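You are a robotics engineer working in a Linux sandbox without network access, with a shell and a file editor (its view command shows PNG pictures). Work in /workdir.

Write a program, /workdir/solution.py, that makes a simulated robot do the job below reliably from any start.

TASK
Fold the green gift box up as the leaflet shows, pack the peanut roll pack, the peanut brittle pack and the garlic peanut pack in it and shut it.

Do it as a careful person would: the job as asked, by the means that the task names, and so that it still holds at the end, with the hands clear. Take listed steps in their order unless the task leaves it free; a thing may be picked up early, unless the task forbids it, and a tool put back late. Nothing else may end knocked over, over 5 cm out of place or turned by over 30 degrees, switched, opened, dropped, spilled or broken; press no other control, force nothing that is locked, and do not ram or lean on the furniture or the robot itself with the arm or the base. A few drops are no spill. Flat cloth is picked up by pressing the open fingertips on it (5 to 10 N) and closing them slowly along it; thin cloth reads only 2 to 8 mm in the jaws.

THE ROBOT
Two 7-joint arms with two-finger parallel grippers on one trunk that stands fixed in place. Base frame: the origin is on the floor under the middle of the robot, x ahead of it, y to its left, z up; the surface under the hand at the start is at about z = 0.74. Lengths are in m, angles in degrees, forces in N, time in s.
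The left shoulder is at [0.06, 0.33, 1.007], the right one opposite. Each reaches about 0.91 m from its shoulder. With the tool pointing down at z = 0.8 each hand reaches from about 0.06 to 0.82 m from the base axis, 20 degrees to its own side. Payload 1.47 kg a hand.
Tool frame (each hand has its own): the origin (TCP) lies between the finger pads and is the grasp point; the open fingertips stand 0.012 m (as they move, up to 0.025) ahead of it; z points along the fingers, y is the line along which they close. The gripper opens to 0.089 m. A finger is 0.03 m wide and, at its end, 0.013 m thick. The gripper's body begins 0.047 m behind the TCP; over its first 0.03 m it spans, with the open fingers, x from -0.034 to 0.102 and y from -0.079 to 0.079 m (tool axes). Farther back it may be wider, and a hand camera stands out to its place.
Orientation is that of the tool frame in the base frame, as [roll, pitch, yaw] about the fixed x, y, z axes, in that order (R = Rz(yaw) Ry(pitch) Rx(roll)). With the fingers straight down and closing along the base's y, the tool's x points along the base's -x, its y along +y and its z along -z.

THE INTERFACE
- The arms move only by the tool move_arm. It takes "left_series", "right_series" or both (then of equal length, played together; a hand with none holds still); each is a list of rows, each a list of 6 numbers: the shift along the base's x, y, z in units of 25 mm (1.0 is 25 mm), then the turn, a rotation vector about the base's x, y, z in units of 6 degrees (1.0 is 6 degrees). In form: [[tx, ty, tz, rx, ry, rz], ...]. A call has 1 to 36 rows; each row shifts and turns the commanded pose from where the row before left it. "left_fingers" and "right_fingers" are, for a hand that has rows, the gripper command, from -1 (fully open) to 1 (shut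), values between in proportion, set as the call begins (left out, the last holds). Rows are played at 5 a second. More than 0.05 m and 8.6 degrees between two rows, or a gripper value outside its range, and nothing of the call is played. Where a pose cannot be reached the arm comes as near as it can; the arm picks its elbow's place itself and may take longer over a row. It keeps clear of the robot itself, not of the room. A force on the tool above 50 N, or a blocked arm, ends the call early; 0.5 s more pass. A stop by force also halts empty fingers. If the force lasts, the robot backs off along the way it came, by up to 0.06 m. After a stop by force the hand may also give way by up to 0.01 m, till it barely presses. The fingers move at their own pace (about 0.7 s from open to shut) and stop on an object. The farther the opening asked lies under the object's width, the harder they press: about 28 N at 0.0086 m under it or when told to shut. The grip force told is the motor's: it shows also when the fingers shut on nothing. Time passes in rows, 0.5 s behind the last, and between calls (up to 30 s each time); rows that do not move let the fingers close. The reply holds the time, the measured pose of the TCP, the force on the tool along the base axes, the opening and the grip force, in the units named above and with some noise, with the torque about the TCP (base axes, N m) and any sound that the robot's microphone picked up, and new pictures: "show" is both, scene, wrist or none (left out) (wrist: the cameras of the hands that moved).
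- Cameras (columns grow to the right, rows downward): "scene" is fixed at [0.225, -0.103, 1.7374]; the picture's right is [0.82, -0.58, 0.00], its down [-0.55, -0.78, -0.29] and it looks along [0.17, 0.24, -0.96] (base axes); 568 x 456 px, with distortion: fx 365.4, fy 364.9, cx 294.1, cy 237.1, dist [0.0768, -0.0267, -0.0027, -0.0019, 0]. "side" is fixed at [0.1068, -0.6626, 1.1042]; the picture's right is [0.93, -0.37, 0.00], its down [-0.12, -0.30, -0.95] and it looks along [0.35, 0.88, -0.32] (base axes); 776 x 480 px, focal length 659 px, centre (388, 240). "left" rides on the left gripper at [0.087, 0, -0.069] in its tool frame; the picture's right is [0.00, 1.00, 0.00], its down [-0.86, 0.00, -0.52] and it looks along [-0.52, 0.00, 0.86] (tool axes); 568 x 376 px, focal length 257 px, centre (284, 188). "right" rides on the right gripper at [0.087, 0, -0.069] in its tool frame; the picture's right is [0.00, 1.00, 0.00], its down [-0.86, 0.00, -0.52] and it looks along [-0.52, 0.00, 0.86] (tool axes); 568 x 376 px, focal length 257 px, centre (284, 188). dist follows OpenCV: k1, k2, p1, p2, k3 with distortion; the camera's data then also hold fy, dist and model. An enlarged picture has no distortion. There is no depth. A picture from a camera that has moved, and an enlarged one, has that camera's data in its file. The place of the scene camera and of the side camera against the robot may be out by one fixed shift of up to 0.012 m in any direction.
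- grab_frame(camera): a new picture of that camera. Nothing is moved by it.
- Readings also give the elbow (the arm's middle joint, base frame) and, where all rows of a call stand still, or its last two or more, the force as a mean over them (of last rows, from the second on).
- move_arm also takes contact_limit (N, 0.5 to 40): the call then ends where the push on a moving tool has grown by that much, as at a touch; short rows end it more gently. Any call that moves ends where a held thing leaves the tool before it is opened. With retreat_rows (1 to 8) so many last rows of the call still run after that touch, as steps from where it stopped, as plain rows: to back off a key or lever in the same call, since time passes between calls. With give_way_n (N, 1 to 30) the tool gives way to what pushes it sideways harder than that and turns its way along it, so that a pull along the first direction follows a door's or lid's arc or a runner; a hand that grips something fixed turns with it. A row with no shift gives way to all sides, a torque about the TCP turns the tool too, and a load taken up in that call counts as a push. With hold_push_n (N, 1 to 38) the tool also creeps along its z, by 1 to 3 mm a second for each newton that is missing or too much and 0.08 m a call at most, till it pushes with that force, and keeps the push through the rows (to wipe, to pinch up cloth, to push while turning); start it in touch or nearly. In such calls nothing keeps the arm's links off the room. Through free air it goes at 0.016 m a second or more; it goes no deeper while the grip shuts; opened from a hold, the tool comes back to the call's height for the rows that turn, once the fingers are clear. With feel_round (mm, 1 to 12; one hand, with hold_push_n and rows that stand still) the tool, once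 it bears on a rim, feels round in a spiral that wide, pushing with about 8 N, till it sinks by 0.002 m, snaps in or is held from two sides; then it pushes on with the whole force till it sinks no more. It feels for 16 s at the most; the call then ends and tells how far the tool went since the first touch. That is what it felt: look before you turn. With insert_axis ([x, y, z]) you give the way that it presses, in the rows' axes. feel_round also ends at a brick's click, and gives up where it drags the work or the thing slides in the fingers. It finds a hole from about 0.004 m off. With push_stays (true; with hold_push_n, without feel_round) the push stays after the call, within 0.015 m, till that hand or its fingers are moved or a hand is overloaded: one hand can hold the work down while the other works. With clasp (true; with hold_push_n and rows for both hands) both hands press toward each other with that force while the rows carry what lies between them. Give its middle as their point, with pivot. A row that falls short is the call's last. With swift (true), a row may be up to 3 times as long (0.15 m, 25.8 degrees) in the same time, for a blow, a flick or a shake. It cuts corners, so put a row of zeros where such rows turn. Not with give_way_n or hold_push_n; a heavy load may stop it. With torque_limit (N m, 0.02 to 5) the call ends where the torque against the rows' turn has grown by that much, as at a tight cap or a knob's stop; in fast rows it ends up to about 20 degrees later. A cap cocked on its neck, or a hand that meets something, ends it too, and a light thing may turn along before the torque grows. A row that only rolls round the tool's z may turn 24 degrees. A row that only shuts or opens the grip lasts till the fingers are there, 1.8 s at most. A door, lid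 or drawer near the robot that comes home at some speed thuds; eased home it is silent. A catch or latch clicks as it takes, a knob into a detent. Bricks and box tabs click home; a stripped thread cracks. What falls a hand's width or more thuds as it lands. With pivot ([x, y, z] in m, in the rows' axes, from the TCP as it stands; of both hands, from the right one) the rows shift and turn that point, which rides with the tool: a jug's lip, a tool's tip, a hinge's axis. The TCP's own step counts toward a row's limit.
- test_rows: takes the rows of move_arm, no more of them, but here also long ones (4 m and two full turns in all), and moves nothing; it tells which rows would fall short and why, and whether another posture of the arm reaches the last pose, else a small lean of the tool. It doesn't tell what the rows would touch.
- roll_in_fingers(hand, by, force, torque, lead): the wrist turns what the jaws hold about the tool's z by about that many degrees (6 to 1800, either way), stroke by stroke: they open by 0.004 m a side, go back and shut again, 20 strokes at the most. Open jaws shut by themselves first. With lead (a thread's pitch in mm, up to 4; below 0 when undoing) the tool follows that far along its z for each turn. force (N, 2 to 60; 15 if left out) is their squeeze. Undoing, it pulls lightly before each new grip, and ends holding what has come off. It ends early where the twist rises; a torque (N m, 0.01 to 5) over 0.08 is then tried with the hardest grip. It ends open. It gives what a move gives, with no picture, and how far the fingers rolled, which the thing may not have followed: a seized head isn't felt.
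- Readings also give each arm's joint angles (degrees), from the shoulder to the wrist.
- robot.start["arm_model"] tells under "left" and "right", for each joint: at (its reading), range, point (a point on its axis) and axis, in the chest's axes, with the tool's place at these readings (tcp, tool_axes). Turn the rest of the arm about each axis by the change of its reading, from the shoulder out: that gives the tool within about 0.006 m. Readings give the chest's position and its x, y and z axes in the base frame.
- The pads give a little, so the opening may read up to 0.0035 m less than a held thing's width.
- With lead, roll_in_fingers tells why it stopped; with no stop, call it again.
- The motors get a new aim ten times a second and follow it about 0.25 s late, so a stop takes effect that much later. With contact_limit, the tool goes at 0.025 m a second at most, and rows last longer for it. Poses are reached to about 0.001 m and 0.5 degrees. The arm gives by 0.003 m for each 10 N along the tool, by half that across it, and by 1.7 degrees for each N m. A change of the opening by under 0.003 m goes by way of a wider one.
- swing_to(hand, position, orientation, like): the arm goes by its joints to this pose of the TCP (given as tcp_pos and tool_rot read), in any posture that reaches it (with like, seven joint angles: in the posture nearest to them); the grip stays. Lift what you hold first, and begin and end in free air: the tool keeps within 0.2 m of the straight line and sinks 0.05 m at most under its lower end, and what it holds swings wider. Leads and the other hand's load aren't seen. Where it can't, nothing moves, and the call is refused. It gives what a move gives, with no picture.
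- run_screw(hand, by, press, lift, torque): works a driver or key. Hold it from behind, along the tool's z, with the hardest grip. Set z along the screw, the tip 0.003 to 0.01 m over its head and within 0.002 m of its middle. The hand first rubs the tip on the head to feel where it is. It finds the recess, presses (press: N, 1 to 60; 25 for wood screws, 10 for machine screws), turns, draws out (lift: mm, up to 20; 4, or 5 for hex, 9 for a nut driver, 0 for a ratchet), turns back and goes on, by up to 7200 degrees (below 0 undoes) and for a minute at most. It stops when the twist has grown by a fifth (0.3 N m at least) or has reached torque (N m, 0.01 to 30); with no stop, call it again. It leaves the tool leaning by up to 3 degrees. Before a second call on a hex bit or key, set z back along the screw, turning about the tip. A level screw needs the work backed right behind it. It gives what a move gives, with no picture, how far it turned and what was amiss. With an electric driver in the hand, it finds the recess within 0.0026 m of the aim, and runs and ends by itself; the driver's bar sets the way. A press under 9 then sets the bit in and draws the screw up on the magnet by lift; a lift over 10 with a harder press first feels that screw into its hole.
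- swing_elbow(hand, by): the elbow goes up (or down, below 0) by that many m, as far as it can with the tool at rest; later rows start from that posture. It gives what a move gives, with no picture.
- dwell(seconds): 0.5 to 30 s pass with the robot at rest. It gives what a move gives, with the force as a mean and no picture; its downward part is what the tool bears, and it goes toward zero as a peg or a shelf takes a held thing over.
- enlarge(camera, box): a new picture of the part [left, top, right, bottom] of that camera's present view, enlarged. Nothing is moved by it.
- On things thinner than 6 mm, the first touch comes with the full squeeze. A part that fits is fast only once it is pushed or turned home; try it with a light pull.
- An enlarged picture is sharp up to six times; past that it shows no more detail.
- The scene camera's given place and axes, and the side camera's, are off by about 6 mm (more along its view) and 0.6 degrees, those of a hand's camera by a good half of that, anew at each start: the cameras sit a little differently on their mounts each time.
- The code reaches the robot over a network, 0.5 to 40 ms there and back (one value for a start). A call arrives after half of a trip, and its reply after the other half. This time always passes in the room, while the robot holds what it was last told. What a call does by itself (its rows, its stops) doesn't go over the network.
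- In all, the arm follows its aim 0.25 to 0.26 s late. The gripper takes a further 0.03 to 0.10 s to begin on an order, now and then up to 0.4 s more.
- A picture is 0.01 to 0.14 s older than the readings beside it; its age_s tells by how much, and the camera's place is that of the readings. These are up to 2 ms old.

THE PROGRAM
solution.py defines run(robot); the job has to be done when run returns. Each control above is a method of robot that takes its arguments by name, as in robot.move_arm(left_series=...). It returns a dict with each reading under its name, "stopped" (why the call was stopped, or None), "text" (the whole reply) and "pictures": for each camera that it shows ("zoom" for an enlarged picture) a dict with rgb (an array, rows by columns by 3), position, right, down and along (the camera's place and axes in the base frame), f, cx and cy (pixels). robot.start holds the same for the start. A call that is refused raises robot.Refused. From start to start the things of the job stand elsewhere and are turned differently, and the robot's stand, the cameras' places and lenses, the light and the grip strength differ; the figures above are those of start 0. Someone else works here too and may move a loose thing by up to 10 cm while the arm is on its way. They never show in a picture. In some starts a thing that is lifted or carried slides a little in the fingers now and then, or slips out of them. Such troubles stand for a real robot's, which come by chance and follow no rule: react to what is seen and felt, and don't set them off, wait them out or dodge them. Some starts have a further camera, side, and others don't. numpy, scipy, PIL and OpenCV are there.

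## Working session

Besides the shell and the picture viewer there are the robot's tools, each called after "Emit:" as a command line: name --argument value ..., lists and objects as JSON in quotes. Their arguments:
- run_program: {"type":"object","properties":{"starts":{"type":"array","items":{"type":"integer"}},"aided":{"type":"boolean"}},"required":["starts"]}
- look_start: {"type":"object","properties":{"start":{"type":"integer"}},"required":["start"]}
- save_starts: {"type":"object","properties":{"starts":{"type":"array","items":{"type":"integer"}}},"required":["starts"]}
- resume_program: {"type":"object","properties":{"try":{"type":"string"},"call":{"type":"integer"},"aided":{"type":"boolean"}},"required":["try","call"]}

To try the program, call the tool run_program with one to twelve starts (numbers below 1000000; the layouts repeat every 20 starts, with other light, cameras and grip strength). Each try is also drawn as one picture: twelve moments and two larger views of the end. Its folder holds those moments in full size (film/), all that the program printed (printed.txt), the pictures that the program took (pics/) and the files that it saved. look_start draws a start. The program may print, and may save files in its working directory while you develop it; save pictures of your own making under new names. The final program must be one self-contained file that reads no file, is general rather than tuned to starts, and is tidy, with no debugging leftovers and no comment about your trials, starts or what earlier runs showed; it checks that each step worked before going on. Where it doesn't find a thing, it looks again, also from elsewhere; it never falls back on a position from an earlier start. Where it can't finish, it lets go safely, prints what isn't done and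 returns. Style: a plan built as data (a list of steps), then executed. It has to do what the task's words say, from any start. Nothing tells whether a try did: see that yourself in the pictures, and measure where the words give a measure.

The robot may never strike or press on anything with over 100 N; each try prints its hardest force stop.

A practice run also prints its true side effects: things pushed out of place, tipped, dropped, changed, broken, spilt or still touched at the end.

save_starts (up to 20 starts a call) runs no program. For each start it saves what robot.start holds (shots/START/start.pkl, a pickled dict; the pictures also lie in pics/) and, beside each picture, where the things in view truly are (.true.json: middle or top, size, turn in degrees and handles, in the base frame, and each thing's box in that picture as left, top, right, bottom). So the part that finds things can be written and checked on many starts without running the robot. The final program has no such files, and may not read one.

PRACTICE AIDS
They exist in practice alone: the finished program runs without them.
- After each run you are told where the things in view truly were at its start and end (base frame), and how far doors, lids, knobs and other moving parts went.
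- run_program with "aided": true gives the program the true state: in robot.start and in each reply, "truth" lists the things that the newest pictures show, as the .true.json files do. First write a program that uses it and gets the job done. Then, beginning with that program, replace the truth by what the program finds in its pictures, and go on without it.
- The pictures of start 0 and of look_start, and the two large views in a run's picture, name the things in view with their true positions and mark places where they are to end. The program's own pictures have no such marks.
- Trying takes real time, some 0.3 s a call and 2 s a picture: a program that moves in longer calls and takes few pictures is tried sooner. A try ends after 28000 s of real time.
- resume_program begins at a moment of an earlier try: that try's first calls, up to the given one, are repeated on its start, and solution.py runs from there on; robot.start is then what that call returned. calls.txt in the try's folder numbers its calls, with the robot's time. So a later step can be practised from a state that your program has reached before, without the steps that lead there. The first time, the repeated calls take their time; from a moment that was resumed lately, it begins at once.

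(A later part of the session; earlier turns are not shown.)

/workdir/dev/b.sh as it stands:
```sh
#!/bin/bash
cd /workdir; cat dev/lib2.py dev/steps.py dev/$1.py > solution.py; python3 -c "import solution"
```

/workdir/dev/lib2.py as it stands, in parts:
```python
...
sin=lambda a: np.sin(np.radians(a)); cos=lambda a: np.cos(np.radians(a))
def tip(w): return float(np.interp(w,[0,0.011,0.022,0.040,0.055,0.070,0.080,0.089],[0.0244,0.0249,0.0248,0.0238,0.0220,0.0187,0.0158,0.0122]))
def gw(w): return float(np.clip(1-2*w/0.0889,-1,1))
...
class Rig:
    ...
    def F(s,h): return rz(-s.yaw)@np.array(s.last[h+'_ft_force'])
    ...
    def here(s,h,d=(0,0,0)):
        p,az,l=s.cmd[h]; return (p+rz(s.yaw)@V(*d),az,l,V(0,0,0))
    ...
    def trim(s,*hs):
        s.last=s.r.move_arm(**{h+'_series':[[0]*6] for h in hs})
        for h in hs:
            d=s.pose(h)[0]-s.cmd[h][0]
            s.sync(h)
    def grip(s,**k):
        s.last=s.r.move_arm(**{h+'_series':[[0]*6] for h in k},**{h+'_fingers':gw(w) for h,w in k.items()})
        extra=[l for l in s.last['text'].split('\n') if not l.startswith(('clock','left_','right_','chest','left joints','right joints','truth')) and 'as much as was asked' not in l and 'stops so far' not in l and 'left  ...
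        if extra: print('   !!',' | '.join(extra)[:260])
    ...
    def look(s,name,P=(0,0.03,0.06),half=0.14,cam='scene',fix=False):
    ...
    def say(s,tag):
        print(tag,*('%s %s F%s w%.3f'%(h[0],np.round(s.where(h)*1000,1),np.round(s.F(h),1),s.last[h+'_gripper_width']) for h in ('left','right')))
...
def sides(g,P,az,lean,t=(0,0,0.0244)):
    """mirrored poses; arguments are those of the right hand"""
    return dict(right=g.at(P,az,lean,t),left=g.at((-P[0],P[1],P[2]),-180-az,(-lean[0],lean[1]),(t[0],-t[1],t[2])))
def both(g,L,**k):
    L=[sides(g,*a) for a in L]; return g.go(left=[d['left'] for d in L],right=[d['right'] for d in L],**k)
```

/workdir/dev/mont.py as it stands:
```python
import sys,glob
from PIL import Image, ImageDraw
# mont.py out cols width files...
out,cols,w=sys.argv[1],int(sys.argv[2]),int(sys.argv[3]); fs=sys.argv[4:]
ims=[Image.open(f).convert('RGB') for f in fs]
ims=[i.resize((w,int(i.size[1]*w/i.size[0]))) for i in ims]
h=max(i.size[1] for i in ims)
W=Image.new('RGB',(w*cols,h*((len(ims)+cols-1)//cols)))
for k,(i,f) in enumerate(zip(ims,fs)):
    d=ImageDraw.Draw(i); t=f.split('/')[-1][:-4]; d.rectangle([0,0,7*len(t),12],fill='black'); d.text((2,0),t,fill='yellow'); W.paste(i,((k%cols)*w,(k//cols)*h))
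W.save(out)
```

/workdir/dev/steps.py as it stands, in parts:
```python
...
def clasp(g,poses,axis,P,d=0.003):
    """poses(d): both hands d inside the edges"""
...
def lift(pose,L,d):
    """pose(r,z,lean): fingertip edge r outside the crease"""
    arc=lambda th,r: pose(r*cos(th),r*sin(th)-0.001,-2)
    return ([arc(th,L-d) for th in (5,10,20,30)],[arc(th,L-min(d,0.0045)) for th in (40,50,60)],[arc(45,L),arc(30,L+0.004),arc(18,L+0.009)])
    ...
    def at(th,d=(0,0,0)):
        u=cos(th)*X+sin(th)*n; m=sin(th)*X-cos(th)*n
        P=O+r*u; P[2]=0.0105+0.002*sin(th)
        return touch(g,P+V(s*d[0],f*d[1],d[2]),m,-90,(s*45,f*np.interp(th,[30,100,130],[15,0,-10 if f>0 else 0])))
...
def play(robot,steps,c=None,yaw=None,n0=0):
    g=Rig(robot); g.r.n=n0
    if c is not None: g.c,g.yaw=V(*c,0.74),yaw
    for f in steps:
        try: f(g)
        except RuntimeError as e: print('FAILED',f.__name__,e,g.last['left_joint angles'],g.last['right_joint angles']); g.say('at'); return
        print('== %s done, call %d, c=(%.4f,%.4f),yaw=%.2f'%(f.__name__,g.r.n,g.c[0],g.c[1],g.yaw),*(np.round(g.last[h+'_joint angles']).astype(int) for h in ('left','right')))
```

```bash
cd /workdir; cat > dev/g4.py <<'E'
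def wipe(g,h):
    s=1 if h=='right' else -1; az=-360 if s>0 else 180; t=(0,0,tip(0.08))
    g.go(**{h:[g.at((s*0.2,0,0.15),az,t=t),g.at((s*0.096,0,0.13),az,t=t),g.at((s*0.096,0,0.066),az,t=t)],h[0]+'f':gw(0.08)},w=8); g.trim(h)
    g.go(**{h:g.at((s*0.096,0,0.0575),az,t=t)},v=0.003)
    for w in (0.073,0.066,0.059,0.052):
        g.grip(**{h:w})
    g.look('w1',(s*0.08,0,0.04),0.08,'side')
def roll(g,h):
    s=1 if h=='right' else -1
    S=((s*0.09,0,0.05),0.08,'side')
    def go(L,**k): g.go(**{h:[sides(g,*a)[h] for a in L]},**k)
    f=h[0]+'f'; K=(0,0.0075,0.0244)
    def C(x,z,l=0): return ((x,0,z),-90,(l,-8),K)
    go([C(0.18,0.12),C(0.17,0.05)],w=8); g.trim(h)
    go([C(0.135,0.055),C(0.11,0.066),C(0.088,0.073)],v=0.008); g.look('c_up',*S)
    w=0.045; T=(0,w/2+0.0075,tip(w))
    def I(x,z,l=0): return ((x,0,z),-90,(l,-8),T)
    go([I(0.075,0.073),I(0.062,0.068),I(0.056,0.058)],v=0.005,**{f:gw(w)})
    go([I(0.05,0.045),I(0.046,0.03),I(0.0445,0.02)],v=0.005); g.look('f_low',*S)
    for w in (0.03,0.018,0.007):
        go([((0.0948,0,0.02),-90,(0,-8),(0,-max(w,0.007)/2,tip(w)))]*2,v=0.003,**{f:gw(w)})
    g.look('g_07',*S)
    Q=lambda y,z,l: ((0.0913,y,z),-90,(0,-l),(0,0,0.0244))
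    go([Q(0.028,0.028,30)],v=0.004,w=3); g.look('h_lean',*S)
    for z in (0.024,0.02,0.016,0.013,0.011):
        go([Q(0.028,z,30)],v=0.002); g.look('i_%02d'%(z*1000),*S); g.say('i')
        if g.F(h)[2]>22: break
    go([Q(0.028,0.03,30)],v=0.004); g.look('j_up',*S)
    g.grip(**{h:0.04}); g.look('k_open',*S)
def wipeL(g): wipe(g,'left')
def rollR(g): roll(g,'right')
def run(robot): play(robot,[wipeL,rollR],c=(0.4090,0.1217),yaw=-90.61,n0=137)
E
dev/b.sh g4
```

```text
(no output)
```

Emit:
resume_program --try "033_start5" --call 137 --aided true

```text
start 5: the program ran to its end; ended at 288 s after 36 calls; force stops 0; side effects: gb front is still touched; picture: runs/035_start5/film.png
truly, at the start (base frame, m): green gift box middle [0.468, 0.118, 0.741], turned -73.0 degrees; peanut roll pack middle [0.457, -0.369, 0.754], turned -22.0 degrees; green gift box inside top [0.472, 0.119, 0.742], turned -73.0 degrees; peanut brittle pack middle [0.491, -0.294, 0.754], turned -25.0 degrees; garlic peanut pack middle [0.524, -0.219, 0.754], turned -28.0 degrees; green gift box front wall middle [0.39, 0.095, 0.741], turned to 0.0 degrees (shut 90.0, open 0.0); green gift box left outer wall middle [0.433, 0.235, 0.741], turned to -0.0 degrees (shut 90.0, open 0.0); green gift box back wall middle [0.547, 0.141, 0.741], turned to -0.0 degrees (shut 90.0, open 0.0); green gift box left front ear middle [0.358, 0.205, 0.741], turned to -0.0 degrees (shut 90.0, open 0.0); green gift box left wall top middle [0.424, 0.265, 0.741], turned to 0.0 degrees (shut 90.0, open 0.0); green gift box left back ear middle [0.512, 0.251, 0.741], turned to 0.0 degrees (shut 90.0, open 0.0); green gift box right outer wall middle [0.503, 0.001, 0.741], turned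 to -0.0 degrees (shut 90.0, open 0.0); green gift box right front ear middle [0.423, -0.014, 0.741], turned to -0.0 degrees (shut 90.0, open 0.0); green gift box left inner wall middle [0.416, 0.294, 0.741], turned to 0.0 degrees (shut 90.0, open 0.0); snack tray middle [0.491, -0.294, 0.746], turned -24.0 degrees; green gift box right back ear middle [0.577, 0.031, 0.741], turned to 0.0 degrees (shut 90.0, open 0.0)
truly, at the end (base frame, m): green gift box middle [0.437, 0.272, 0.741], turned -86.0 degrees; peanut roll pack middle [0.457, -0.369, 0.754], turned -22.0 degrees; green gift box inside top [0.441, 0.272, 0.742], turned -86.0 degrees; peanut brittle pack middle [0.491, -0.294, 0.754], turned -25.0 degrees; garlic peanut pack middle [0.524, -0.219, 0.754], turned -28.0 degrees; green gift box right front ear middle [0.408, 0.173, 0.772], turned to 76.1 degrees (shut 90.0, open 0.0); green gift box front wall middle [0.378, 0.267, 0.769], turned to 79.4 degrees (shut 90.0, open 0.0); green gift box right inner wall middle [0.45, 0.09, 0.749], turned to 18.3 degrees (shut 90.0, open 0.0); green gift box right back ear middle [0.486, 0.177, 0.774], turned to 71.7 degrees (shut 90.0, open 0.0); green gift box right wall top middle [0.448, 0.119, 0.741], turned to -1.3 degrees (shut 90.0, open 0.0); green gift box right outer wall middle [0.446, 0.15, 0.741], turned to 0.1 degrees (shut 90.0, open 0.0); green gift box back wall middle [0.501, 0.276, 0.768], turned to 69.1 degrees (shut 90.0, open 0.0); green gift box lid middle [0.53, 0.278, 0.843], turned to -1.0 degrees (shut 90.0, open 0.0); green gift box right lid wing middle [0.538, 0.173, 0.844], turned to 0.5 degrees (shut 90.0, open 0.0); green gift box left front ear middle [0.394, 0.365, 0.772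], turned to 75.7 degrees (shut 90.0, open 0.0); green gift box left back ear middle [0.472, 0.372, 0.774], turned to 74.2 degrees (shut 90.0, open 0.0)
truly, parts that move: green gift box front wall turns from 90 (shut) to 0 (open) degrees: 0 at the start, 0 to 147.3 on the way, 79.4 at the end; green gift box left outer wall turns from 90 (shut) to 0 (open) degrees: -0 at the start, -0 to 40.2 on the way, 40.2 at the end; green gift box back wall turns from 90 (shut) to 0 (open) degrees: -0 at the start, -0 to 149 on the way, 69.1 at the end; green gift box left front ear turns from 90 (shut) to 0 (open) degrees: -0 at the start, -7.7 to 150.8 on the way, 75.7 at the end; green gift box left wall top turns from 90 (shut) to 0 (open) degrees: 0 at the start, -0.3 to 13 on the way, -0.3 at the end; green gift box left back ear turns from 90 (shut) to 0 (open) degrees: 0 at the start, -11.8 to 147.8 on the way, 74.2 at the end; green gift box right outer wall turns from 90 (shut) to 0 (open) degrees: -0 at the start, -1.8 to 7.4 on the way, 0.1 at the end; green gift box right front ear turns from 90 (shut) to 0 (open) degrees: -0 at the start, -7.7 to 151.3 on the way, 76.1 at the end
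 > w1 BW=69 FW=80 LBE=74 LFE=76 RBE=72 RFE=76 RIW=23 | off -150.6 25.4 yaw 4.9 z 0 tilt 0 | F [-2.8 -1.7 10.2] [ 0.4 -1.   0.3]
== wipeL done, call 146, c=(0.4090,0.1217),yaw=-90.61 [-122    4  139  148   -5   36  110] [-43  22  77 133 -30  46 -34]
 > c_up BW=69 FW=80 LBE=74 LFE=76 RBE=72 RFE=76 RIW=23 | off -150.6 25.7 yaw 4.7 z 0 tilt 0 | F [-1.3 -2.3  9.6] [ 0.  -1.  -0.4]
 > f_low BW=69 FW=80 LBE=74 LFE=76 RBE=72 RFE=76 RIW=21 | off -150.6 26.0 yaw 4.6 z 0 tilt 0 | F [-1.2 -2.8 11.1] [-0.   0.5  0. ]
 > g_07 BW=69 FW=80 LBE=74 LFE=76 RBE=72 RFE=76 RIW=18 | off -150.6 26.0 yaw 4.6 z 0 tilt 0 | F [-1.3 -2.7 10.3] [-1.  -0.2  0.5]
 > h_lean BW=69 FW=80 LBE=74 LFE=76 RBE=72 RFE=76 RIW=18 | off -150.6 26.0 yaw 4.9 z 0 tilt 0 | F [-1.2 -2.2  9.8] [-0.2  1.4 -0.4]
 > i_24 BW=69 FW=80 LBE=74 LFE=76 RBE=72 RFE=76 RIW=18 | off -150.6 26.1 yaw 5.0 z 0 tilt 0 | F [-0.5 -2.3 10.5] [ 1.4  0.  -0.8]
i l [-95.5   0.4  53.3] F[-0.5 -2.3 10.5] w0.053 r [91.2 27.8 24.4] F[ 1.4  0.  -0.8] w0.007
 > i_20 BW=69 FW=80 LBE=74 LFE=76 RBE=72 RFE=76 RIW=18 | off -150.6 26.1 yaw 5.0 z 0 tilt 0 | F [-0.1 -2.2 10.4] [-0.3 -0.  -0.6]
i l [-95.5   0.4  53.3] F[-0.1 -2.2 10.4] w0.053 r [91.3 28.6 19.5] F[-0.3 -0.  -0.6] w0.007
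 > i_16 BW=69 FW=80 LBE=74 LFE=76 RBE=72 RFE=76 RIW=18 | off -150.6 26.4 yaw 4.9 z 0 tilt 0 | F [-1.5 -1.7 10. ] [-0.   0.5  0.1]
i l [-95.5   0.4  53.3] F[-1.5 -1.7 10. ] w0.053 r [91.4 28.8 16.2] F[-0.   0.5  0.1] w0.007
 > i_13 BW=69 FW=80 LBE=74 LFE=76 RBE=72 RFE=76 RIW=18 | off -150.6 26.4 yaw 4.9 z 0 tilt 0 | F [ 0.  -1.6  9.6] [-0.8  1.1  0.3]
i l [-95.5   0.4  53.3] F[ 0.  -1.6  9.6] w0.053 r [91.4 28.4 12.7] F[-0.8  1.1  0.3] w0.007
 > i_11 BW=69 FW=80 LBE=74 LFE=76 RBE=72 RFE=76 RIW=18 | off -150.6 26.4 yaw 4.9 z 0 tilt 0 | F [-1.2 -2.3 10.3] [ 0.6 -0.7 -0.2]
i l [-95.5   0.4  53.2] F[-1.2 -2.3 10.3] w0.053 r [91.1 28.9 11. ] F[ 0.6 -0.7 -0.2] w0.007
 > j_up BW=69 FW=79 LBE=74 LFE=76 RBE=72 RFE=76 RIW=18 | off -150.6 26.4 yaw 4.9 z 0 tilt 0 | F [-0.4 -1.6  9. ] [ 0.2  0.3 -0.8]
 > k_open BW=69 FW=79 LBE=74 LFE=76 RBE=72 RFE=76 RIW=18 | off -150.6 26.4 yaw 4.9 z 0 tilt 0 | F [ 0.1 -3.3 10. ] [-0.1  0.7  0. ]
== rollR done, call 173, c=(0.4090,0.1217),yaw=-90.61 [-122    4  139  148   -5   36  110] [ -5  33  58 128 -86  48 -65]
```

```bash
cd /workdir; sed -n '/^def prebend/,$p' runs/033_start5/solution.py; python3 dev/mont.py v/m.png 3 520 runs/033_start5/{p1,w1,c_105,d_flat,g_15,g_00}.png
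```

```text
def prebend(g):
    both(g,[((0.224,0,0.1),-180,(-2,0),E),((0.224,0,0.01),-180,(-2,0),E)]); g.trim('left','right')
    both(g,[((0.224,0,-0.001),-180,(-2,0),E),((0.207,0,-0.001),-180,(-2,0),E)],v=0.003)
    edge=lambda th,r: ((0.1527+r*cos(th),0,r*sin(th)-0.001),-180,(-2,0),E)
    both(g,[edge(th,0.055) for th in (5,10,20,30)]+[edge(th,0.056) for th in (45,60)],v=0.004)
    P=lambda x,z,l: ((x,0,z),-180,(l,0),E)
    both(g,[P(0.19,0.04,0),P(0.194,0.022,5),P(0.184,0.022,25)],v=0.005); g.look('p1',(0.12,0,0.04),0.08,'side')
    both(g,[P(0.0933+0.092*cos(a),0.092*sin(a),l) for a,l in ((20,25),(35,25),(50,25),(65,20),(80,15),(95,10))],v=0.008); g.look('p2',(0.12,0,0.04),0.08,'side')
    both(g,[P(0.0933+0.094*cos(a),0.094*sin(a),l) for a,l in ((80,10),(65,10),(50,10),(40,10))]+[P(0.2,0.08,0)],v=0.012); g.trim('left','right'); g.look('p3',half=0.2,fix=True)
def play(robot,steps,c=None,yaw=None,n0=0):
    g=Rig(robot); g.r.n=n0
    if c is not None: g.c,g.yaw=V(*c,0.74),yaw
    for f in steps:
        try: f(g)
        except RuntimeError as e: print('FAILED',f.__name__,e,g.last['left_joint angles'],g.last['right_joint angles']); g.say('at'); return
        print('== %s done, call %d, c=(%.4f,%.4f),yaw=%.2f'%(f.__name__,g.r.n,g.c[0],g.c[1],g.yaw),*(np.round(g.last[h+'_joint angles']).astype(int) for h in ('left','right')))
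def wipe(g,h):
    s=1 if h=='right' else -1; az=-360 if s>0 else 180; t=(0,0,tip(0.08))
    g.go(**{h:[g.at((s*0.2,0,0.15),az,t=t),g.at((s*0.096,0,0.13),az,t=t),g.at((s*0.096,0,0.066),az,t=t)],h[0]+'f':gw(0.08)},w=8); g.trim(h)
    g.go(**{h:g.at((s*0.096,0,0.0575),az,t=t)},v=0.003); g.look('w0',(s*0.08,0,0.04),0.08,'side')
    for w in (0.073,0.066,0.059,0.052):
        g.grip(**{h:w}); g.say('w')
    g.look('w1',(s*0.08,0,0.04),0.08,'side')
def roll(g,h):
    s=1 if h=='right' else -1
    K=(0,s*0.013,0.02); S=((s*0.09,0,0.05),0.08,'side')
    def go(L,**k): g.go(**{h:[sides(g,*a)[h] for a in L]},**k)
    K=(0,0.013,0.02); f=h[0]+'f'
    arc=lambda a,l: ((0.0933+0.095*cos(a),0,0.001+0.095*sin(a)),-90,(l,-10),K)
    go([((0.2,0,0.09),-90,(15,-10),K),arc(40,20)]); g.trim(h)
    go([arc(60,20),arc(75,20),arc(90,15),arc(105,10)],v=0.008); g.look('c_105',*S)
    w=0.045; T=(0,w/2+0.004,tip(w))
    def I(x,z,l=5): return ((x,0,z),-90,(l,-10),T)
    go([I(0.068,0.088),I(0.06,0.075),I(0.055,0.062)],v=0.005,**{f:gw(w)}); g.look('d_flat',*S)
    go([I(0.052,0.045,3),I(0.05,0.03,0)],v=0.005); g.look('e_down',*S); g.say('e')
    go([I(0.047,0.02,0)],v=0.005); g.look('f_low',*S); g.say('f')
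    for w in (0.03,0.015,0.0):
        go([((0.0948,0,0.02),-90,(0,-10),(0,-max(w,0.006)/2,tip(w)))]*2,v=0.003,**{f:gw(w)}); g.look('g_%02d'%(w*1000),*S); g.say('g')
    go([((0.0948,0,0.02),-90,(0,-10),(0,-0.01,tip(0.04)))]*2,v=0.01,**{f:gw(0.04)}); g.look('h_open',*S)
def wipeL(g): wipe(g,'left')
def rollR(g): roll(g,'right')
def run(robot): play(robot,[carry,front,back,earsL,earsR,prebend,wipeL,rollR])
```

View /workdir/v/m.png

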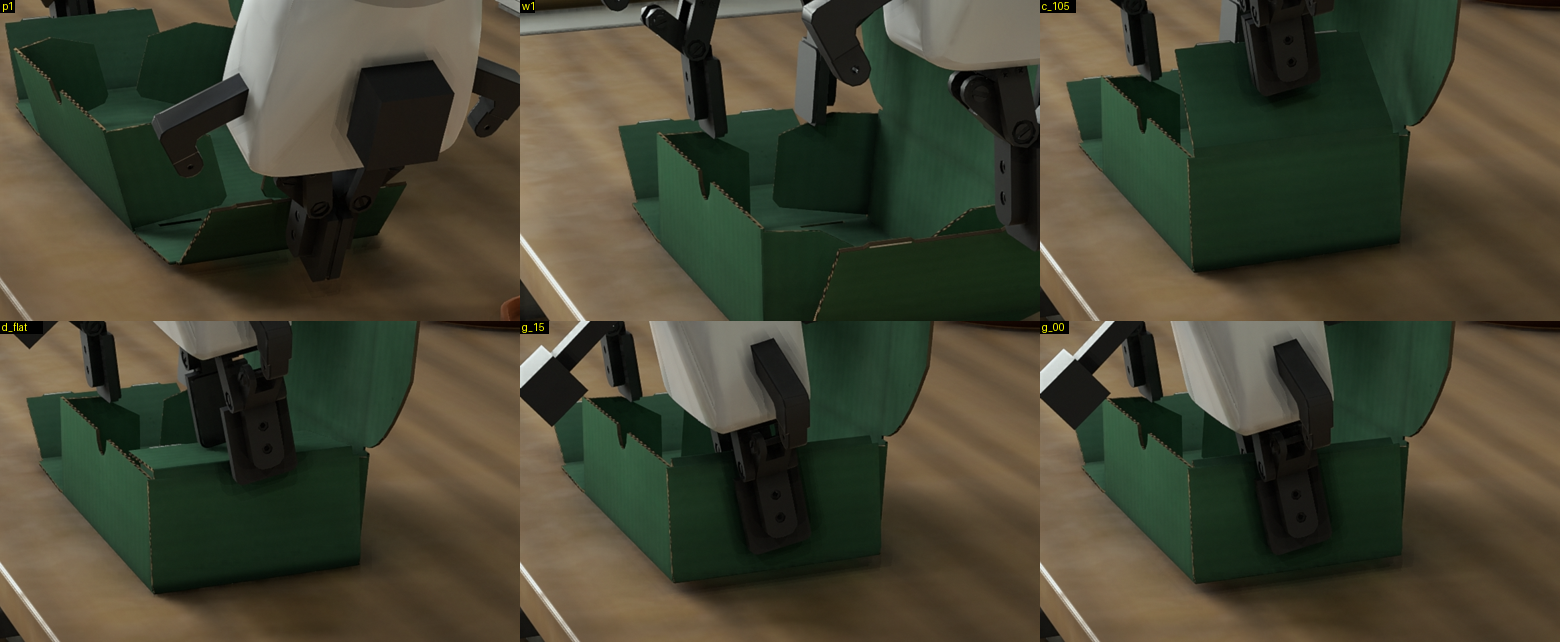

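```bash
cd /workdir; cat > dev/g4.py <<'E'
def wipe(g,h):
    s=1 if h=='right' else -1; az=-360 if s>0 else 180; t=(0,0,tip(0.08))
    g.go(**{h:[g.at((s*0.2,0,0.15),az,t=t),g.at((s*0.096,0,0.13),az,t=t),g.at((s*0.096,0,0.066),az,t=t)],h[0]+'f':gw(0.08)},w=8); g.trim(h)
    g.go(**{h:g.at((s*0.096,0,0.0575),az,t=t)},v=0.003)
    for w in (0.073,0.066,0.059,0.052):
        g.grip(**{h:w})
    g.look('w1',(0,0,0.04),0.1,'side',fix=True)
def edgeR(g):
    P=lambda x,z,l=-2: ((x,0,z),-180,(l,0),E)
    R=lambda *a: sides(g,*P(*a))['right']; L=lambda *a: sides(g,*P(*a))['left']
    both(g,[P(0.224,0.1),P(0.224,0.01)]); g.trim('left','right'); both(g,[P(0.224,-0.001)],v=0.003)
    d=clasp(g,lambda d: sides(g,*P(0.211-d,-0.001)),0,13)
    A=lift(lambda r,z,a: R(0.155+r,z,a),0.056,d)
    g.go(right=A[0],v=0.006); g.look('e30',(0.1,0,0.03),0.1,'side')
    g.go(right=A[1],left=L(0.211-d/2,-0.001),v=0.004); g.look('e60',(0.1,0,0.03),0.1,'side')
    g.go(right=A[2],left=L(0.211,-0.001),v=0.006)
    g.go(left=[L(0.22,0.003),L(0.22,0.12)],right=R(0.225,0.06,0)); g.trim('left','right'); g.look('edgeR',half=0.2,fix=True)
def edgeL(g):
    P=lambda x,z,l=-2: ((x,0,z),-180,(l,0),E)
    L=lambda *a: sides(g,*P(*a))['left']
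    g.go(left=g.here('left',(0,0,0.012)),v=0.004); g.trim('left'); g.go(left=g.here('left',(0,0,0.06)))
    g.go(left=[L(0.224,0.13),L(0.224,0.01)],lf=1,w=8); g.trim('left'); g.look('preL',half=0.2,fix=True); g.go(left=L(0.224,-0.001),v=0.003)
    d=0.003
    for i in range(5):
        g.go(left=L(0.211-d,-0.001),v=0.003); g.last=g.r.dwell(seconds=0.5); f=abs(g.F('left')[0])
        if f>11.8: break
        d+=min(0.005,(13-f)*0.0008)
    print('d',d,f); g.say('c'); d0=min(d,0.0075); x0=0.155-(d-d0)
    A=lift(lambda r,z,a: L(x0+r,z,a),0.056,d0)
    g.go(left=A[0],v=0.006); g.look('e30L',(-0.1,0,0.03),0.1,'side')
    g.go(left=A[1],v=0.004); g.look('e60L',(-0.1,0,0.03),0.1,'side')
    g.go(left=A[2]+[L(0.225,0.06,0)],v=0.006); g.trim('left'); g.look('edgeL',half=0.2,fix=True)
def roll(g,h):
    s=1 if h=='right' else -1
    S=((s*0.09,0,0.05),0.08,'side'); n=h[0]
    def go(L,**k): g.go(**{h:[sides(g,*a)[h] for a in L]},**k)
    f=h[0]+'f'; K=(0,0.013,0.02)
    arc=lambda a,l,r=0.095: ((0.0933+r*cos(a),0,0.001+r*sin(a)),-90,(l,-8),K)
    go([((0.225,0,0.06),-90,(25,0),K),((0.218,0,0.015),-90,(25,0),K)],w=8); g.trim(h)
    go([((0.198,0,0.015),-90,(25,0),K),arc(15,25,0.098),arc(27,25),arc(40,20)],v=0.006); g.look(n+'b_40',*S)
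    go([arc(60,20),arc(75,20),arc(90,15),arc(105,10)],v=0.008); g.look(n+'c_105',*S)
    w=0.045; T=(0,w/2+0.004,tip(w))
    def I(x,z,l=5): return ((x,0,z),-90,(l,-8),T)
    go([I(0.068,0.088),I(0.06,0.075),I(0.055,0.062)],v=0.005,**{f:gw(w)})
    go([I(0.052,0.045,3),I(0.05,0.03,0),I(0.047,0.02,0)],v=0.005); g.look(n+'f_low',*S)
    for w in (0.03,0.018,0.007):
        go([((0.0948,0,0.02),-90,(0,-8),(0,-max(w,0.007)/2,tip(w)))]*2,v=0.003,**{f:gw(w)})
    g.look(n+'g_07',*S)
    Q=lambda y,z,l: ((0.0913,y,z),-90,(0,-l),(0,0,0.0244))
    go([Q(0.028,0.028,30)],v=0.004,w=3); g.look(n+'h_lean',*S)
    for z in (0.024,0.02,0.016,0.013,0.011):
        go([Q(0.028,z,30)],v=0.002); g.look(n+'i_%02d'%(z*1000),*S); g.say('i')
        if g.F(h)[2]>22: break
    go([Q(0.028,0.03,30)],v=0.004); g.look(n+'j_up',*S)
    g.grip(**{h:0.04}); g.look(n+'k_open',*S)
def wipeL(g): wipe(g,'left')
def rollR(g): roll(g,'right')
def rollL(g): roll(g,'left')
def fix(g): g.look('start',half=0.2,fix=True)
def run(robot): play(robot,[fix,edgeR,wipeL,rollR],c=(0.4320,0.1206),yaw=-88.85,n0=142)
E
dev/b.sh g4
```

```text
(no output)
```

Emit:
resume_program --try "034_start16" --call 142 --aided true

```text
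start 16: the program ran to its end; ended at 312 s after 96 calls; force stops 0; side effects: gb left front ear is still touched; picture: runs/036_start16/film.png
truly, at the start (base frame, m): green gift box middle [0.371, 0.064, 0.741], turned -79.0 degrees; peanut roll pack middle [0.399, -0.278, 0.754], turned -94.0 degrees; green gift box inside top [0.375, 0.065, 0.742], turned -79.0 degrees; peanut brittle pack middle [0.48, -0.286, 0.754], turned -97.0 degrees; garlic peanut pack middle [0.562, -0.295, 0.754], turned -100.0 degrees; green gift box back wall middle [0.451, 0.081, 0.741], turned to -0.0 degrees (shut 90.0, open 0.0); green gift box lid middle [0.531, 0.097, 0.741], turned to -0.0 degrees (shut 90.0, open 0.0); green gift box right back ear middle [0.472, -0.032, 0.741], turned to 0.0 degrees (shut 90.0, open 0.0); green gift box right lid wing middle [0.553, -0.007, 0.741], turned to 0.0 degrees (shut 90.0, open 0.0); green gift box right outer wall middle [0.395, -0.055, 0.741], turned to -0.0 degrees (shut 90.0, open 0.0); green gift box left back ear middle [0.427, 0.192, 0.741], turned to 0.0 degrees (shut 90.0, open 0.0); green gift box right wall top middle [0.401, -0.085, 0.741], turned to 0.0 degrees (shut 90.0, open 0.0); green gift box left lid wing middle [0.511, 0.201, 0.741], turned to 0.0 degrees (shut 90.0, open 0.0); green gift box tuck flap middle [0.607, 0.112, 0.741], turned to -0.0 degrees (shut 90.0, open 0.0); green gift box front wall middle [0.291, 0.048, 0.741], turned to 0.0 degrees (shut 90.0, open 0.0); green gift box left outer wall middle [0.347, 0.184, 0.741], turned to -0.0 degrees (shut 90.0, open 0.0)
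truly, at the end (base frame, m): green gift box middle [0.454, 0.145, 0.742], turned -92.0 degrees; peanut roll pack middle [0.399, -0.278, 0.754], turned -94.0 degrees; green gift box inside top [0.458, 0.145, 0.743], turned -92.0 degrees; peanut brittle pack middle [0.48, -0.286, 0.754], turned -97.0 degrees; garlic peanut pack middle [0.562, -0.295, 0.754], turned -100.0 degrees; green gift box right outer wall middle [0.45, 0.023, 0.744], turned to -0.6 degrees (shut 90.0, open 0.0); green gift box right front ear middle [0.415, 0.04, 0.77], turned to 46.4 degrees (shut 90.0, open 0.0); green gift box left front ear middle [0.427, 0.246, 0.767], turned to 68.1 degrees (shut 90.0, open 0.0); green gift box right wall top middle [0.449, -0.008, 0.744], turned to -0.2 degrees (shut 90.0, open 0.0); green gift box left outer wall middle [0.458, 0.267, 0.741], turned to 0.9 degrees (shut 90.0, open 0.0); green gift box right back ear middle [0.53, 0.028, 0.744], turned to 0.1 degrees (shut 90.0, open 0.0); green gift box right inner wall middle [0.448, -0.029, 0.765], turned to 47.5 degrees (shut 90.0, open 0.0); green gift box left wall top middle [0.46, 0.298, 0.741], turned to 0.0 degrees (shut 90.0, open 0.0); green gift box left back ear middle [0.539, 0.256, 0.741], turned to 1.4 degrees (shut 90.0, open 0.0); green gift box front wall middle [0.402, 0.147, 0.771], turned to 91.8 degrees (shut 90.0, open 0.0); green gift box left inner wall middle [0.461, 0.328, 0.741], turned to 0.0 degrees (shut 90.0, open 0.0)
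truly, parts that move: green gift box back wall turns from 90 (shut) to 0 (open) degrees: -0 at the start, -0.1 to 2.2 on the way, -0 at the end; green gift box lid turns from 90 (shut) to 0 (open) degrees: -0 at the start, -0.2 to 0.9 on the way, -0 at the end; green gift box right back ear turns from 90 (shut) to 0 (open) degrees: 0 at the start, 0 to 0.1 on the way, 0.1 at the end; green gift box right lid wing turns from 90 (shut) to 0 (open) degrees: 0 at the start, 0 to 0.1 on the way, 0.1 at the end; green gift box right outer wall turns from 90 (shut) to 0 (open) degrees: -0 at the start, -0.6 to 2.2 on the way, -0.6 at the end; green gift box left back ear turns from 90 (shut) to 0 (open) degrees: 0 at the start, 0 to 4 on the way, 1.4 at the end; green gift box right wall top turns from 90 (shut) to 0 (open) degrees: 0 at the start, -0.2 to 13.4 on the way, -0.2 at the end; green gift box left lid wing turns from 90 (shut) to 0 (open) degrees: 0 at the start, 0 to 0.3 on the way, 0.3 at the end
W=49 RWT=13 | off 1.5 0.5 yaw 0.2 z 0 tilt 0 | F [-3.   0.1  2.8] [ 1.  -0.7 -0.5]
 > edgeR LFE=61 RFE=46 RIW=23 | off -0.1 0.1 yaw 0.0 z 0 tilt 0 | F [-0.2  0.1 -0.3] [-0.6 -0.2  0.2]
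== edgeR done, call 174, c=(0.4561,0.1426),yaw=-91.82 [-101   34  101  135  -42   61  -66] [-35  24  67 130 -32  46 -34]
 > w1 FW=92 LFE=62 RFE=46 RIW=23 | off -0.0 -0.2 yaw -0.0 z 1 tilt 0 | F [-0.2  1.3  4.4] [ 0.4 -0.2  0.6]
== wipeL done, call 182, c=(0.4558,0.1426),yaw=-91.86 [-122   -5  136  141    6   36   97] [-35  24  67 129 -32  46 -34]
 > rb_40 FW=91 LBE=3 LFE=69 LOW=4 RFE=46 RIW=54 ROW=2 RWT=13 | off -1.3 -0.8 yaw -0.0 z 5 tilt 3 | F [-1.2  0.7  4.6] [ 0.7  0.7 -0.5]
 > rc_105 FW=91 LBE=4 LFE=72 LOW=4 RFE=46 RIW=48 | off -1.3 -1.0 yaw -0.1 z 7 tilt 4 | F [ 1.2 -0.1  4.2] [-0.4 -0.1  0.5]
 > rf_low FW=91 LBE=4 LFE=72 LOW=4 RFE=46 RIW=48 | off -2.0 -1.1 yaw -0.1 z 6 tilt 4 | F [1.4 0.4 4.2] [ 0.1 -0.8  0.1]
 > rg_07 FW=91 LBE=3 LFE=72 LOW=4 RFE=46 RIW=48 | off -2.0 -1.0 yaw 0.0 z 6 tilt 4 | F [0.3 0.3 4.4] [-1.5 -0.   0.3]
 > rh_lean FW=91 LBE=3 LFE=72 LOW=3 RFE=46 RIW=48 | off -2.0 -1.3 yaw -0.1 z 5 tilt 3 | F [0.2 0.1 4.3] [0.7 0.  0.8]
 > ri_24 FW=91 LBE=3 LFE=72 LOW=3 RFE=46 RIW=48 | off -2.0 -1.3 yaw -0.1 z 5 tilt 3 | F [0.2 0.  4.8] [0.4 0.1 0.2]
i l [-95.3   0.8  51.3] F[0.2 0.  4.8] w0.053 r [90.6 28.  23.7] F[0.4 0.1 0.2] w0.006
 > ri_20 FW=91 LBE=3 LFE=72 LOW=3 RFE=46 RIW=48 | off -2.0 -1.5 yaw -0.2 z 5 tilt 3 | F [0.4 0.4 4.6] [-0.4 -0.6 -0.2]
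i l [-95.    0.8  51.4] F[0.4 0.4 4.6] w0.053 r [90.6 28.1 19.7] F[-0.4 -0.6 -0.2] w0.006
 > ri_16 FW=92 LBE=2 LFE=70 LOW=2 RFE=46 RIW=48 | off -2.3 -1.5 yaw -0.3 z 3 tilt 2 | F [2.1 0.9 4.6] [0.4 0.3 0.1]
i l [-94.8   0.8  51.4] F[2.1 0.9 4.6] w0.053 r [90.3 28.9 16. ] F[0.4 0.3 0.1] w0.006
 > ri_13 FW=92 LFE=69 RFE=46 RIW=48 | off -2.3 -1.5 yaw -0.3 z 1 tilt 1 | F [ 2.1 -0.3  3.6] [ 0.7 -0.4  0.5]
i l [-94.8   0.8  51.4] F[ 2.1 -0.3  3.6] w0.053 r [90.4 28.3 12.8] F[ 0.7 -0.4  0.5] w0.006
 > ri_11 FW=92 LFE=68 RFE=46 RIW=48 | off -2.3 -1.6 yaw -0.2 z 1 tilt 0 | F [0.7 0.2 4. ] [-0.4 -0.   0. ]
i l [-94.8   0.8  51.4] F[0.7 0.2 4. ] w0.053 r [90.2 28.3 10.8] F[-0.4 -0.   0. ] w0.006
 > rj_up FW=92 LFE=68 RFE=46 RIW=48 | off -2.3 -1.7 yaw -0.2 z 1 tilt 1 | F [-0.   0.3  3.7] [0.2 0.5 0.1]
 > rk_open FW=92 LFE=68 RFE=46 RIW=48 | off -2.3 -1.7 yaw -0.2 z 1 tilt 1 | F [0.8 0.6 4. ] [-0.5  0.3  0.2]
== rollR done, call 238, c=(0.4558,0.1426),yaw=-91.86 [-122   -5  136  141    6   36   97] [  1  38  52 118 -84  49 -70]
```

```bash
cd /workdir; head -8 runs/036_start16/printed.txt; diff <(cut -c1-100 runs/034_start16/calls.txt | head -142) <(cut -c1-100 runs/036_start16/calls.txt | head -142) | head -20; head -60 runs/034_start16/calls.txt | tr '\n' ';'
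```

```text
 > start LFE=61 RFE=46 | off -21.4 24.4 yaw -3.0 z 0 tilt 0 | F [ 1.4 -0.7  0.3] [0.1 0.2 0.1]
== fix done, call 147, c=(0.4559,0.1425),yaw=-91.86 [-106   53  116  130  -47   84 -119] [-68  37 108 122 -36  75 -95]
   clasp d 7.3 f 11.9 n 2 [-210.5    0.2   -0.1] [210.8   0.2   0.1]
 > e30 LFE=61 RFE=46 RIW=13 RWT=10 | off -0.5 0.7 yaw 0.1 z 0 tilt 0 | F [-11.4  -1.5   4.2] [13.1 -0.7  3.6]
 > e60 LFE=61 RFE=46 RIW=49 RWT=13 | off 1.5 0.5 yaw 0.2 z 0 tilt 0 | F [-3.   0.1  2.8] [ 1.  -0.7 -0.5]
 > edgeR LFE=61 RFE=46 RIW=23 | off -0.1 0.1 yaw 0.0 z 0 tilt 0 | F [-0.2  0.1 -0.3] [-0.6 -0.2  0.2]
== edgeR done, call 174, c=(0.4561,0.1426),yaw=-91.82 [-101   34  101  135  -42   61  -66] [-35  24  67 130 -32  46 -34]
 > w1 FW=92 LFE=62 RFE=46 RIW=23 | off -0.0 -0.2 yaw -0.0 z 1 tilt 0 | F [-0.2  1.3  4.4] [ 0.4 -0.2  0.6]
6c6
< 6 18.9 s move_arm
---
> 6 18.8 s move_arm
8,103c8,103
< 8 22.9 s move_arm
< 9 23.9 s swing_to
< 10 25.0 s move_arm
< 11 25.8 s move_arm
< 12 25.8 s enlarge
< 13 26.1 s enlarge
< 14 26.1 s grab_frame
< 15 26.2 s grab_frame
< 16 30.4 s move_arm
< 17 31.1 s move_arm
< 18 32.4 s move_arm
< 19 34.0 s move_arm
< 20 35.0 s dwell
< 21 35.7 s move_arm
< 22 36.8 s dwell
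1 4.1 s swing_to;2 8.9 s swing_to;3 11.8 s move_arm;4 12.6 s move_arm;5 15.1 s move_arm;6 18.9 s move_arm;7 20.6 s move_arm;8 22.9 s move_arm;9 23.9 s swing_to;10 25.0 s move_arm;11 25.8 s move_arm;12 25.8 s enlarge;13 26.1 s enlarge;14 26.1 s grab_frame;15 26.2 s grab_frame;16 30.4 s move_arm;17 31.1 s move_arm;18 32.4 s move_arm;19 34.0 s move_arm;20 35.0 s dwell;21 35.7 s move_arm;22 36.8 s dwell;23 37.5 s move_arm;24 38.5 s dwell;25 39.3 s move_arm;26 40.3 s dwell;27 42.9 s move_arm;28 42.9 s enlarge;29 43.1 s enlarge;30 43.2 s grab_frame;31 43.2 s grab_frame;32 45.5 s move_arm;33 45.6 s enlarge;34 48.1 s move_arm;35 51.7 s move_arm;36 51.7 s enlarge;37 54.5 s move_arm;38 57.2 s move_arm;39 58.3 s move_arm;40 59.0 s move_arm;41 59.1 s enlarge;42 60.6 s move_arm;43 62.6 s move_arm;44 63.6 s dwell;45 64.3 s move_arm;46 65.4 s dwell;47 66.1 s move_arm;48 67.1 s dwell;49 67.9 s move_arm;50 68.9 s dwell;51 70.7 s move_arm;52 70.7 s enlarge;53 73.2 s move_arm;54 73.3 s enlarge;55 75.8 s move_arm;56 80.8 s move_arm;57 80.8 s enlarge;58 82.6 s move_arm;59 82.6 s enlarge;60 86.2 s move_arm;
```

View /workdir/runs/036_start16/film.png

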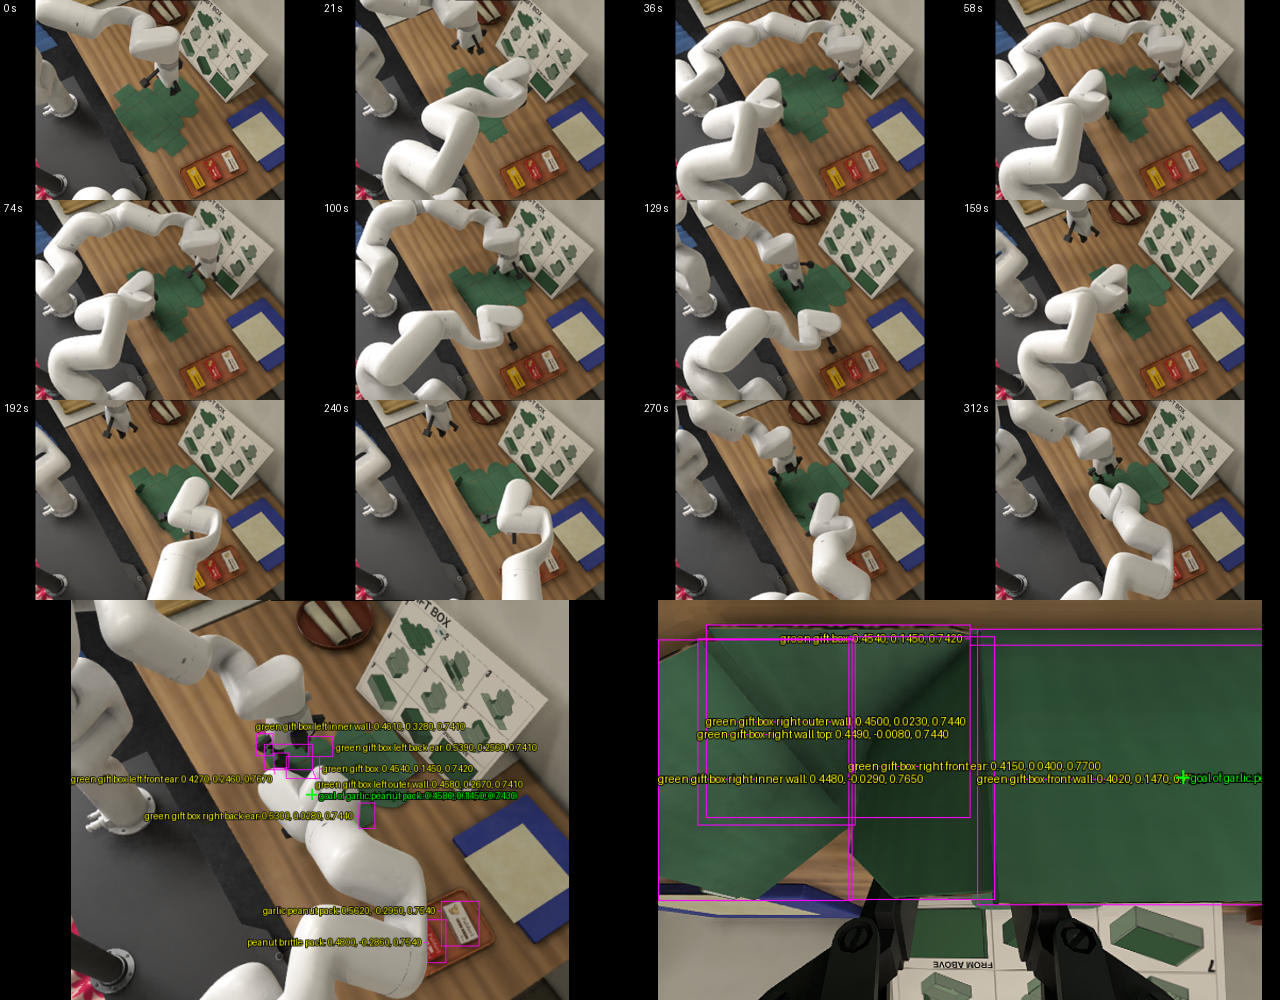

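```bash
cd /workdir; for r in runs/029* runs/032* runs/033* runs/034* runs/035* runs/036*; do echo $r $(stat -c %y $r/solution.py $r/printed.txt $r/film.png | cut -c12-19) $(ls -t --time-style=+%T -l $r/pics | awk 'NR==2{print $6} END{print $6}') $(tail -1 $r/calls.txt); done; python3 -c "import mujoco" ; pip list 2>/dev/null | head -40; which gcc g++ cc
```

```text
runs/029_start11 09:49:22 09:49:38 00:00:00 00:00:00 00:00:00 5 16.5 s move_arm
runs/029_start16 09:49:24 09:49:42 00:00:00 00:00:00 00:00:00 6 16.0 s move_arm
runs/029_start5 09:49:23 09:51:08 00:00:00 00:00:00 00:00:00 30 58.5 s move_arm
runs/032_start16 09:58:11 09:58:52 00:00:00 00:00:00 00:00:00 7 24.1 s move_arm
runs/032_start5 09:58:11 09:58:43 00:00:00 00:00:00 00:00:00 7 19.0 s move_arm
runs/033_start16 10:00:11 10:02:10 00:00:00 00:00:00 00:00:00 38 70.5 s move_arm
runs/033_start5 10:00:11 10:08:40 00:00:00 00:00:00 00:00:00 188 283.1 s grab_frame
runs/034_start16 10:16:03 10:25:02 00:00:00 00:00:00 00:00:00 236 325.8 s grab_frame
runs/035_start5 10:30:30 10:39:48 00:00:00 00:00:00 00:00:00 173 287.6 s enlarge
runs/036_start16 10:44:23 10:55:17 00:00:00 00:00:00 00:00:00 238 312.2 s grab_framewhich: no gcc in (/usr/local/sbin:/usr/local/bin:/usr/sbin:/usr/bin:/sbin:/bin)
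which: no g++ in (/usr/local/sbin:/usr/local/bin:/usr/sbin:/usr/bin:/sbin:/bin)
which: no cc in (/usr/local/sbin:/usr/local/bin:/usr/sbin:/usr/bin:/sbin:/bin)
```

```bash
cd /workdir; ls runs/036_start16/film runs/036_start16/pics | head -40; python3 - <<'E'
from PIL import Image
import glob
fs=sorted(glob.glob('runs/036_start16/film/*.png'))[2:6]
W=Image.new('RGB',(1600,400))
for i,f in enumerate(fs):
    im=Image.open(f); print(im.size); w,h=im.size
    W.paste(im.crop((int(w*.3),int(h*.25),int(w*.3)+int(h*.55),int(h*.8))).resize((400,400),Image.LANCZOS),(i*400,0))
W.save('v/m.png')
E
```

```text
runs/036_start16/film:
00_0s.png
01_21s.png
02_36s.png
03_58s.png
04_74s.png
05_100s.png
06_129s.png
07_159s.png
08_192s.png
09_240s.png
10_270s.png
11_312s.png

runs/036_start16/pics:
172_right.json
172_right.png
173_scene.json
173_scene.png
174_zoom.json
174_zoom.png
175_zoom.json
175_zoom.png
176_left.json
176_left.png
177_right.json
177_right.png
189_side.json
189_side.png
190_zoom.json
190_zoom.png
191_zoom.json
191_zoom.png
192_left.json
192_left.png
193_right.json
193_right.png
195_zoom.json
195_zoom.png
196_zoom.json
(640, 400)
(640, 400)
(640, 400)
(640, 400)
```

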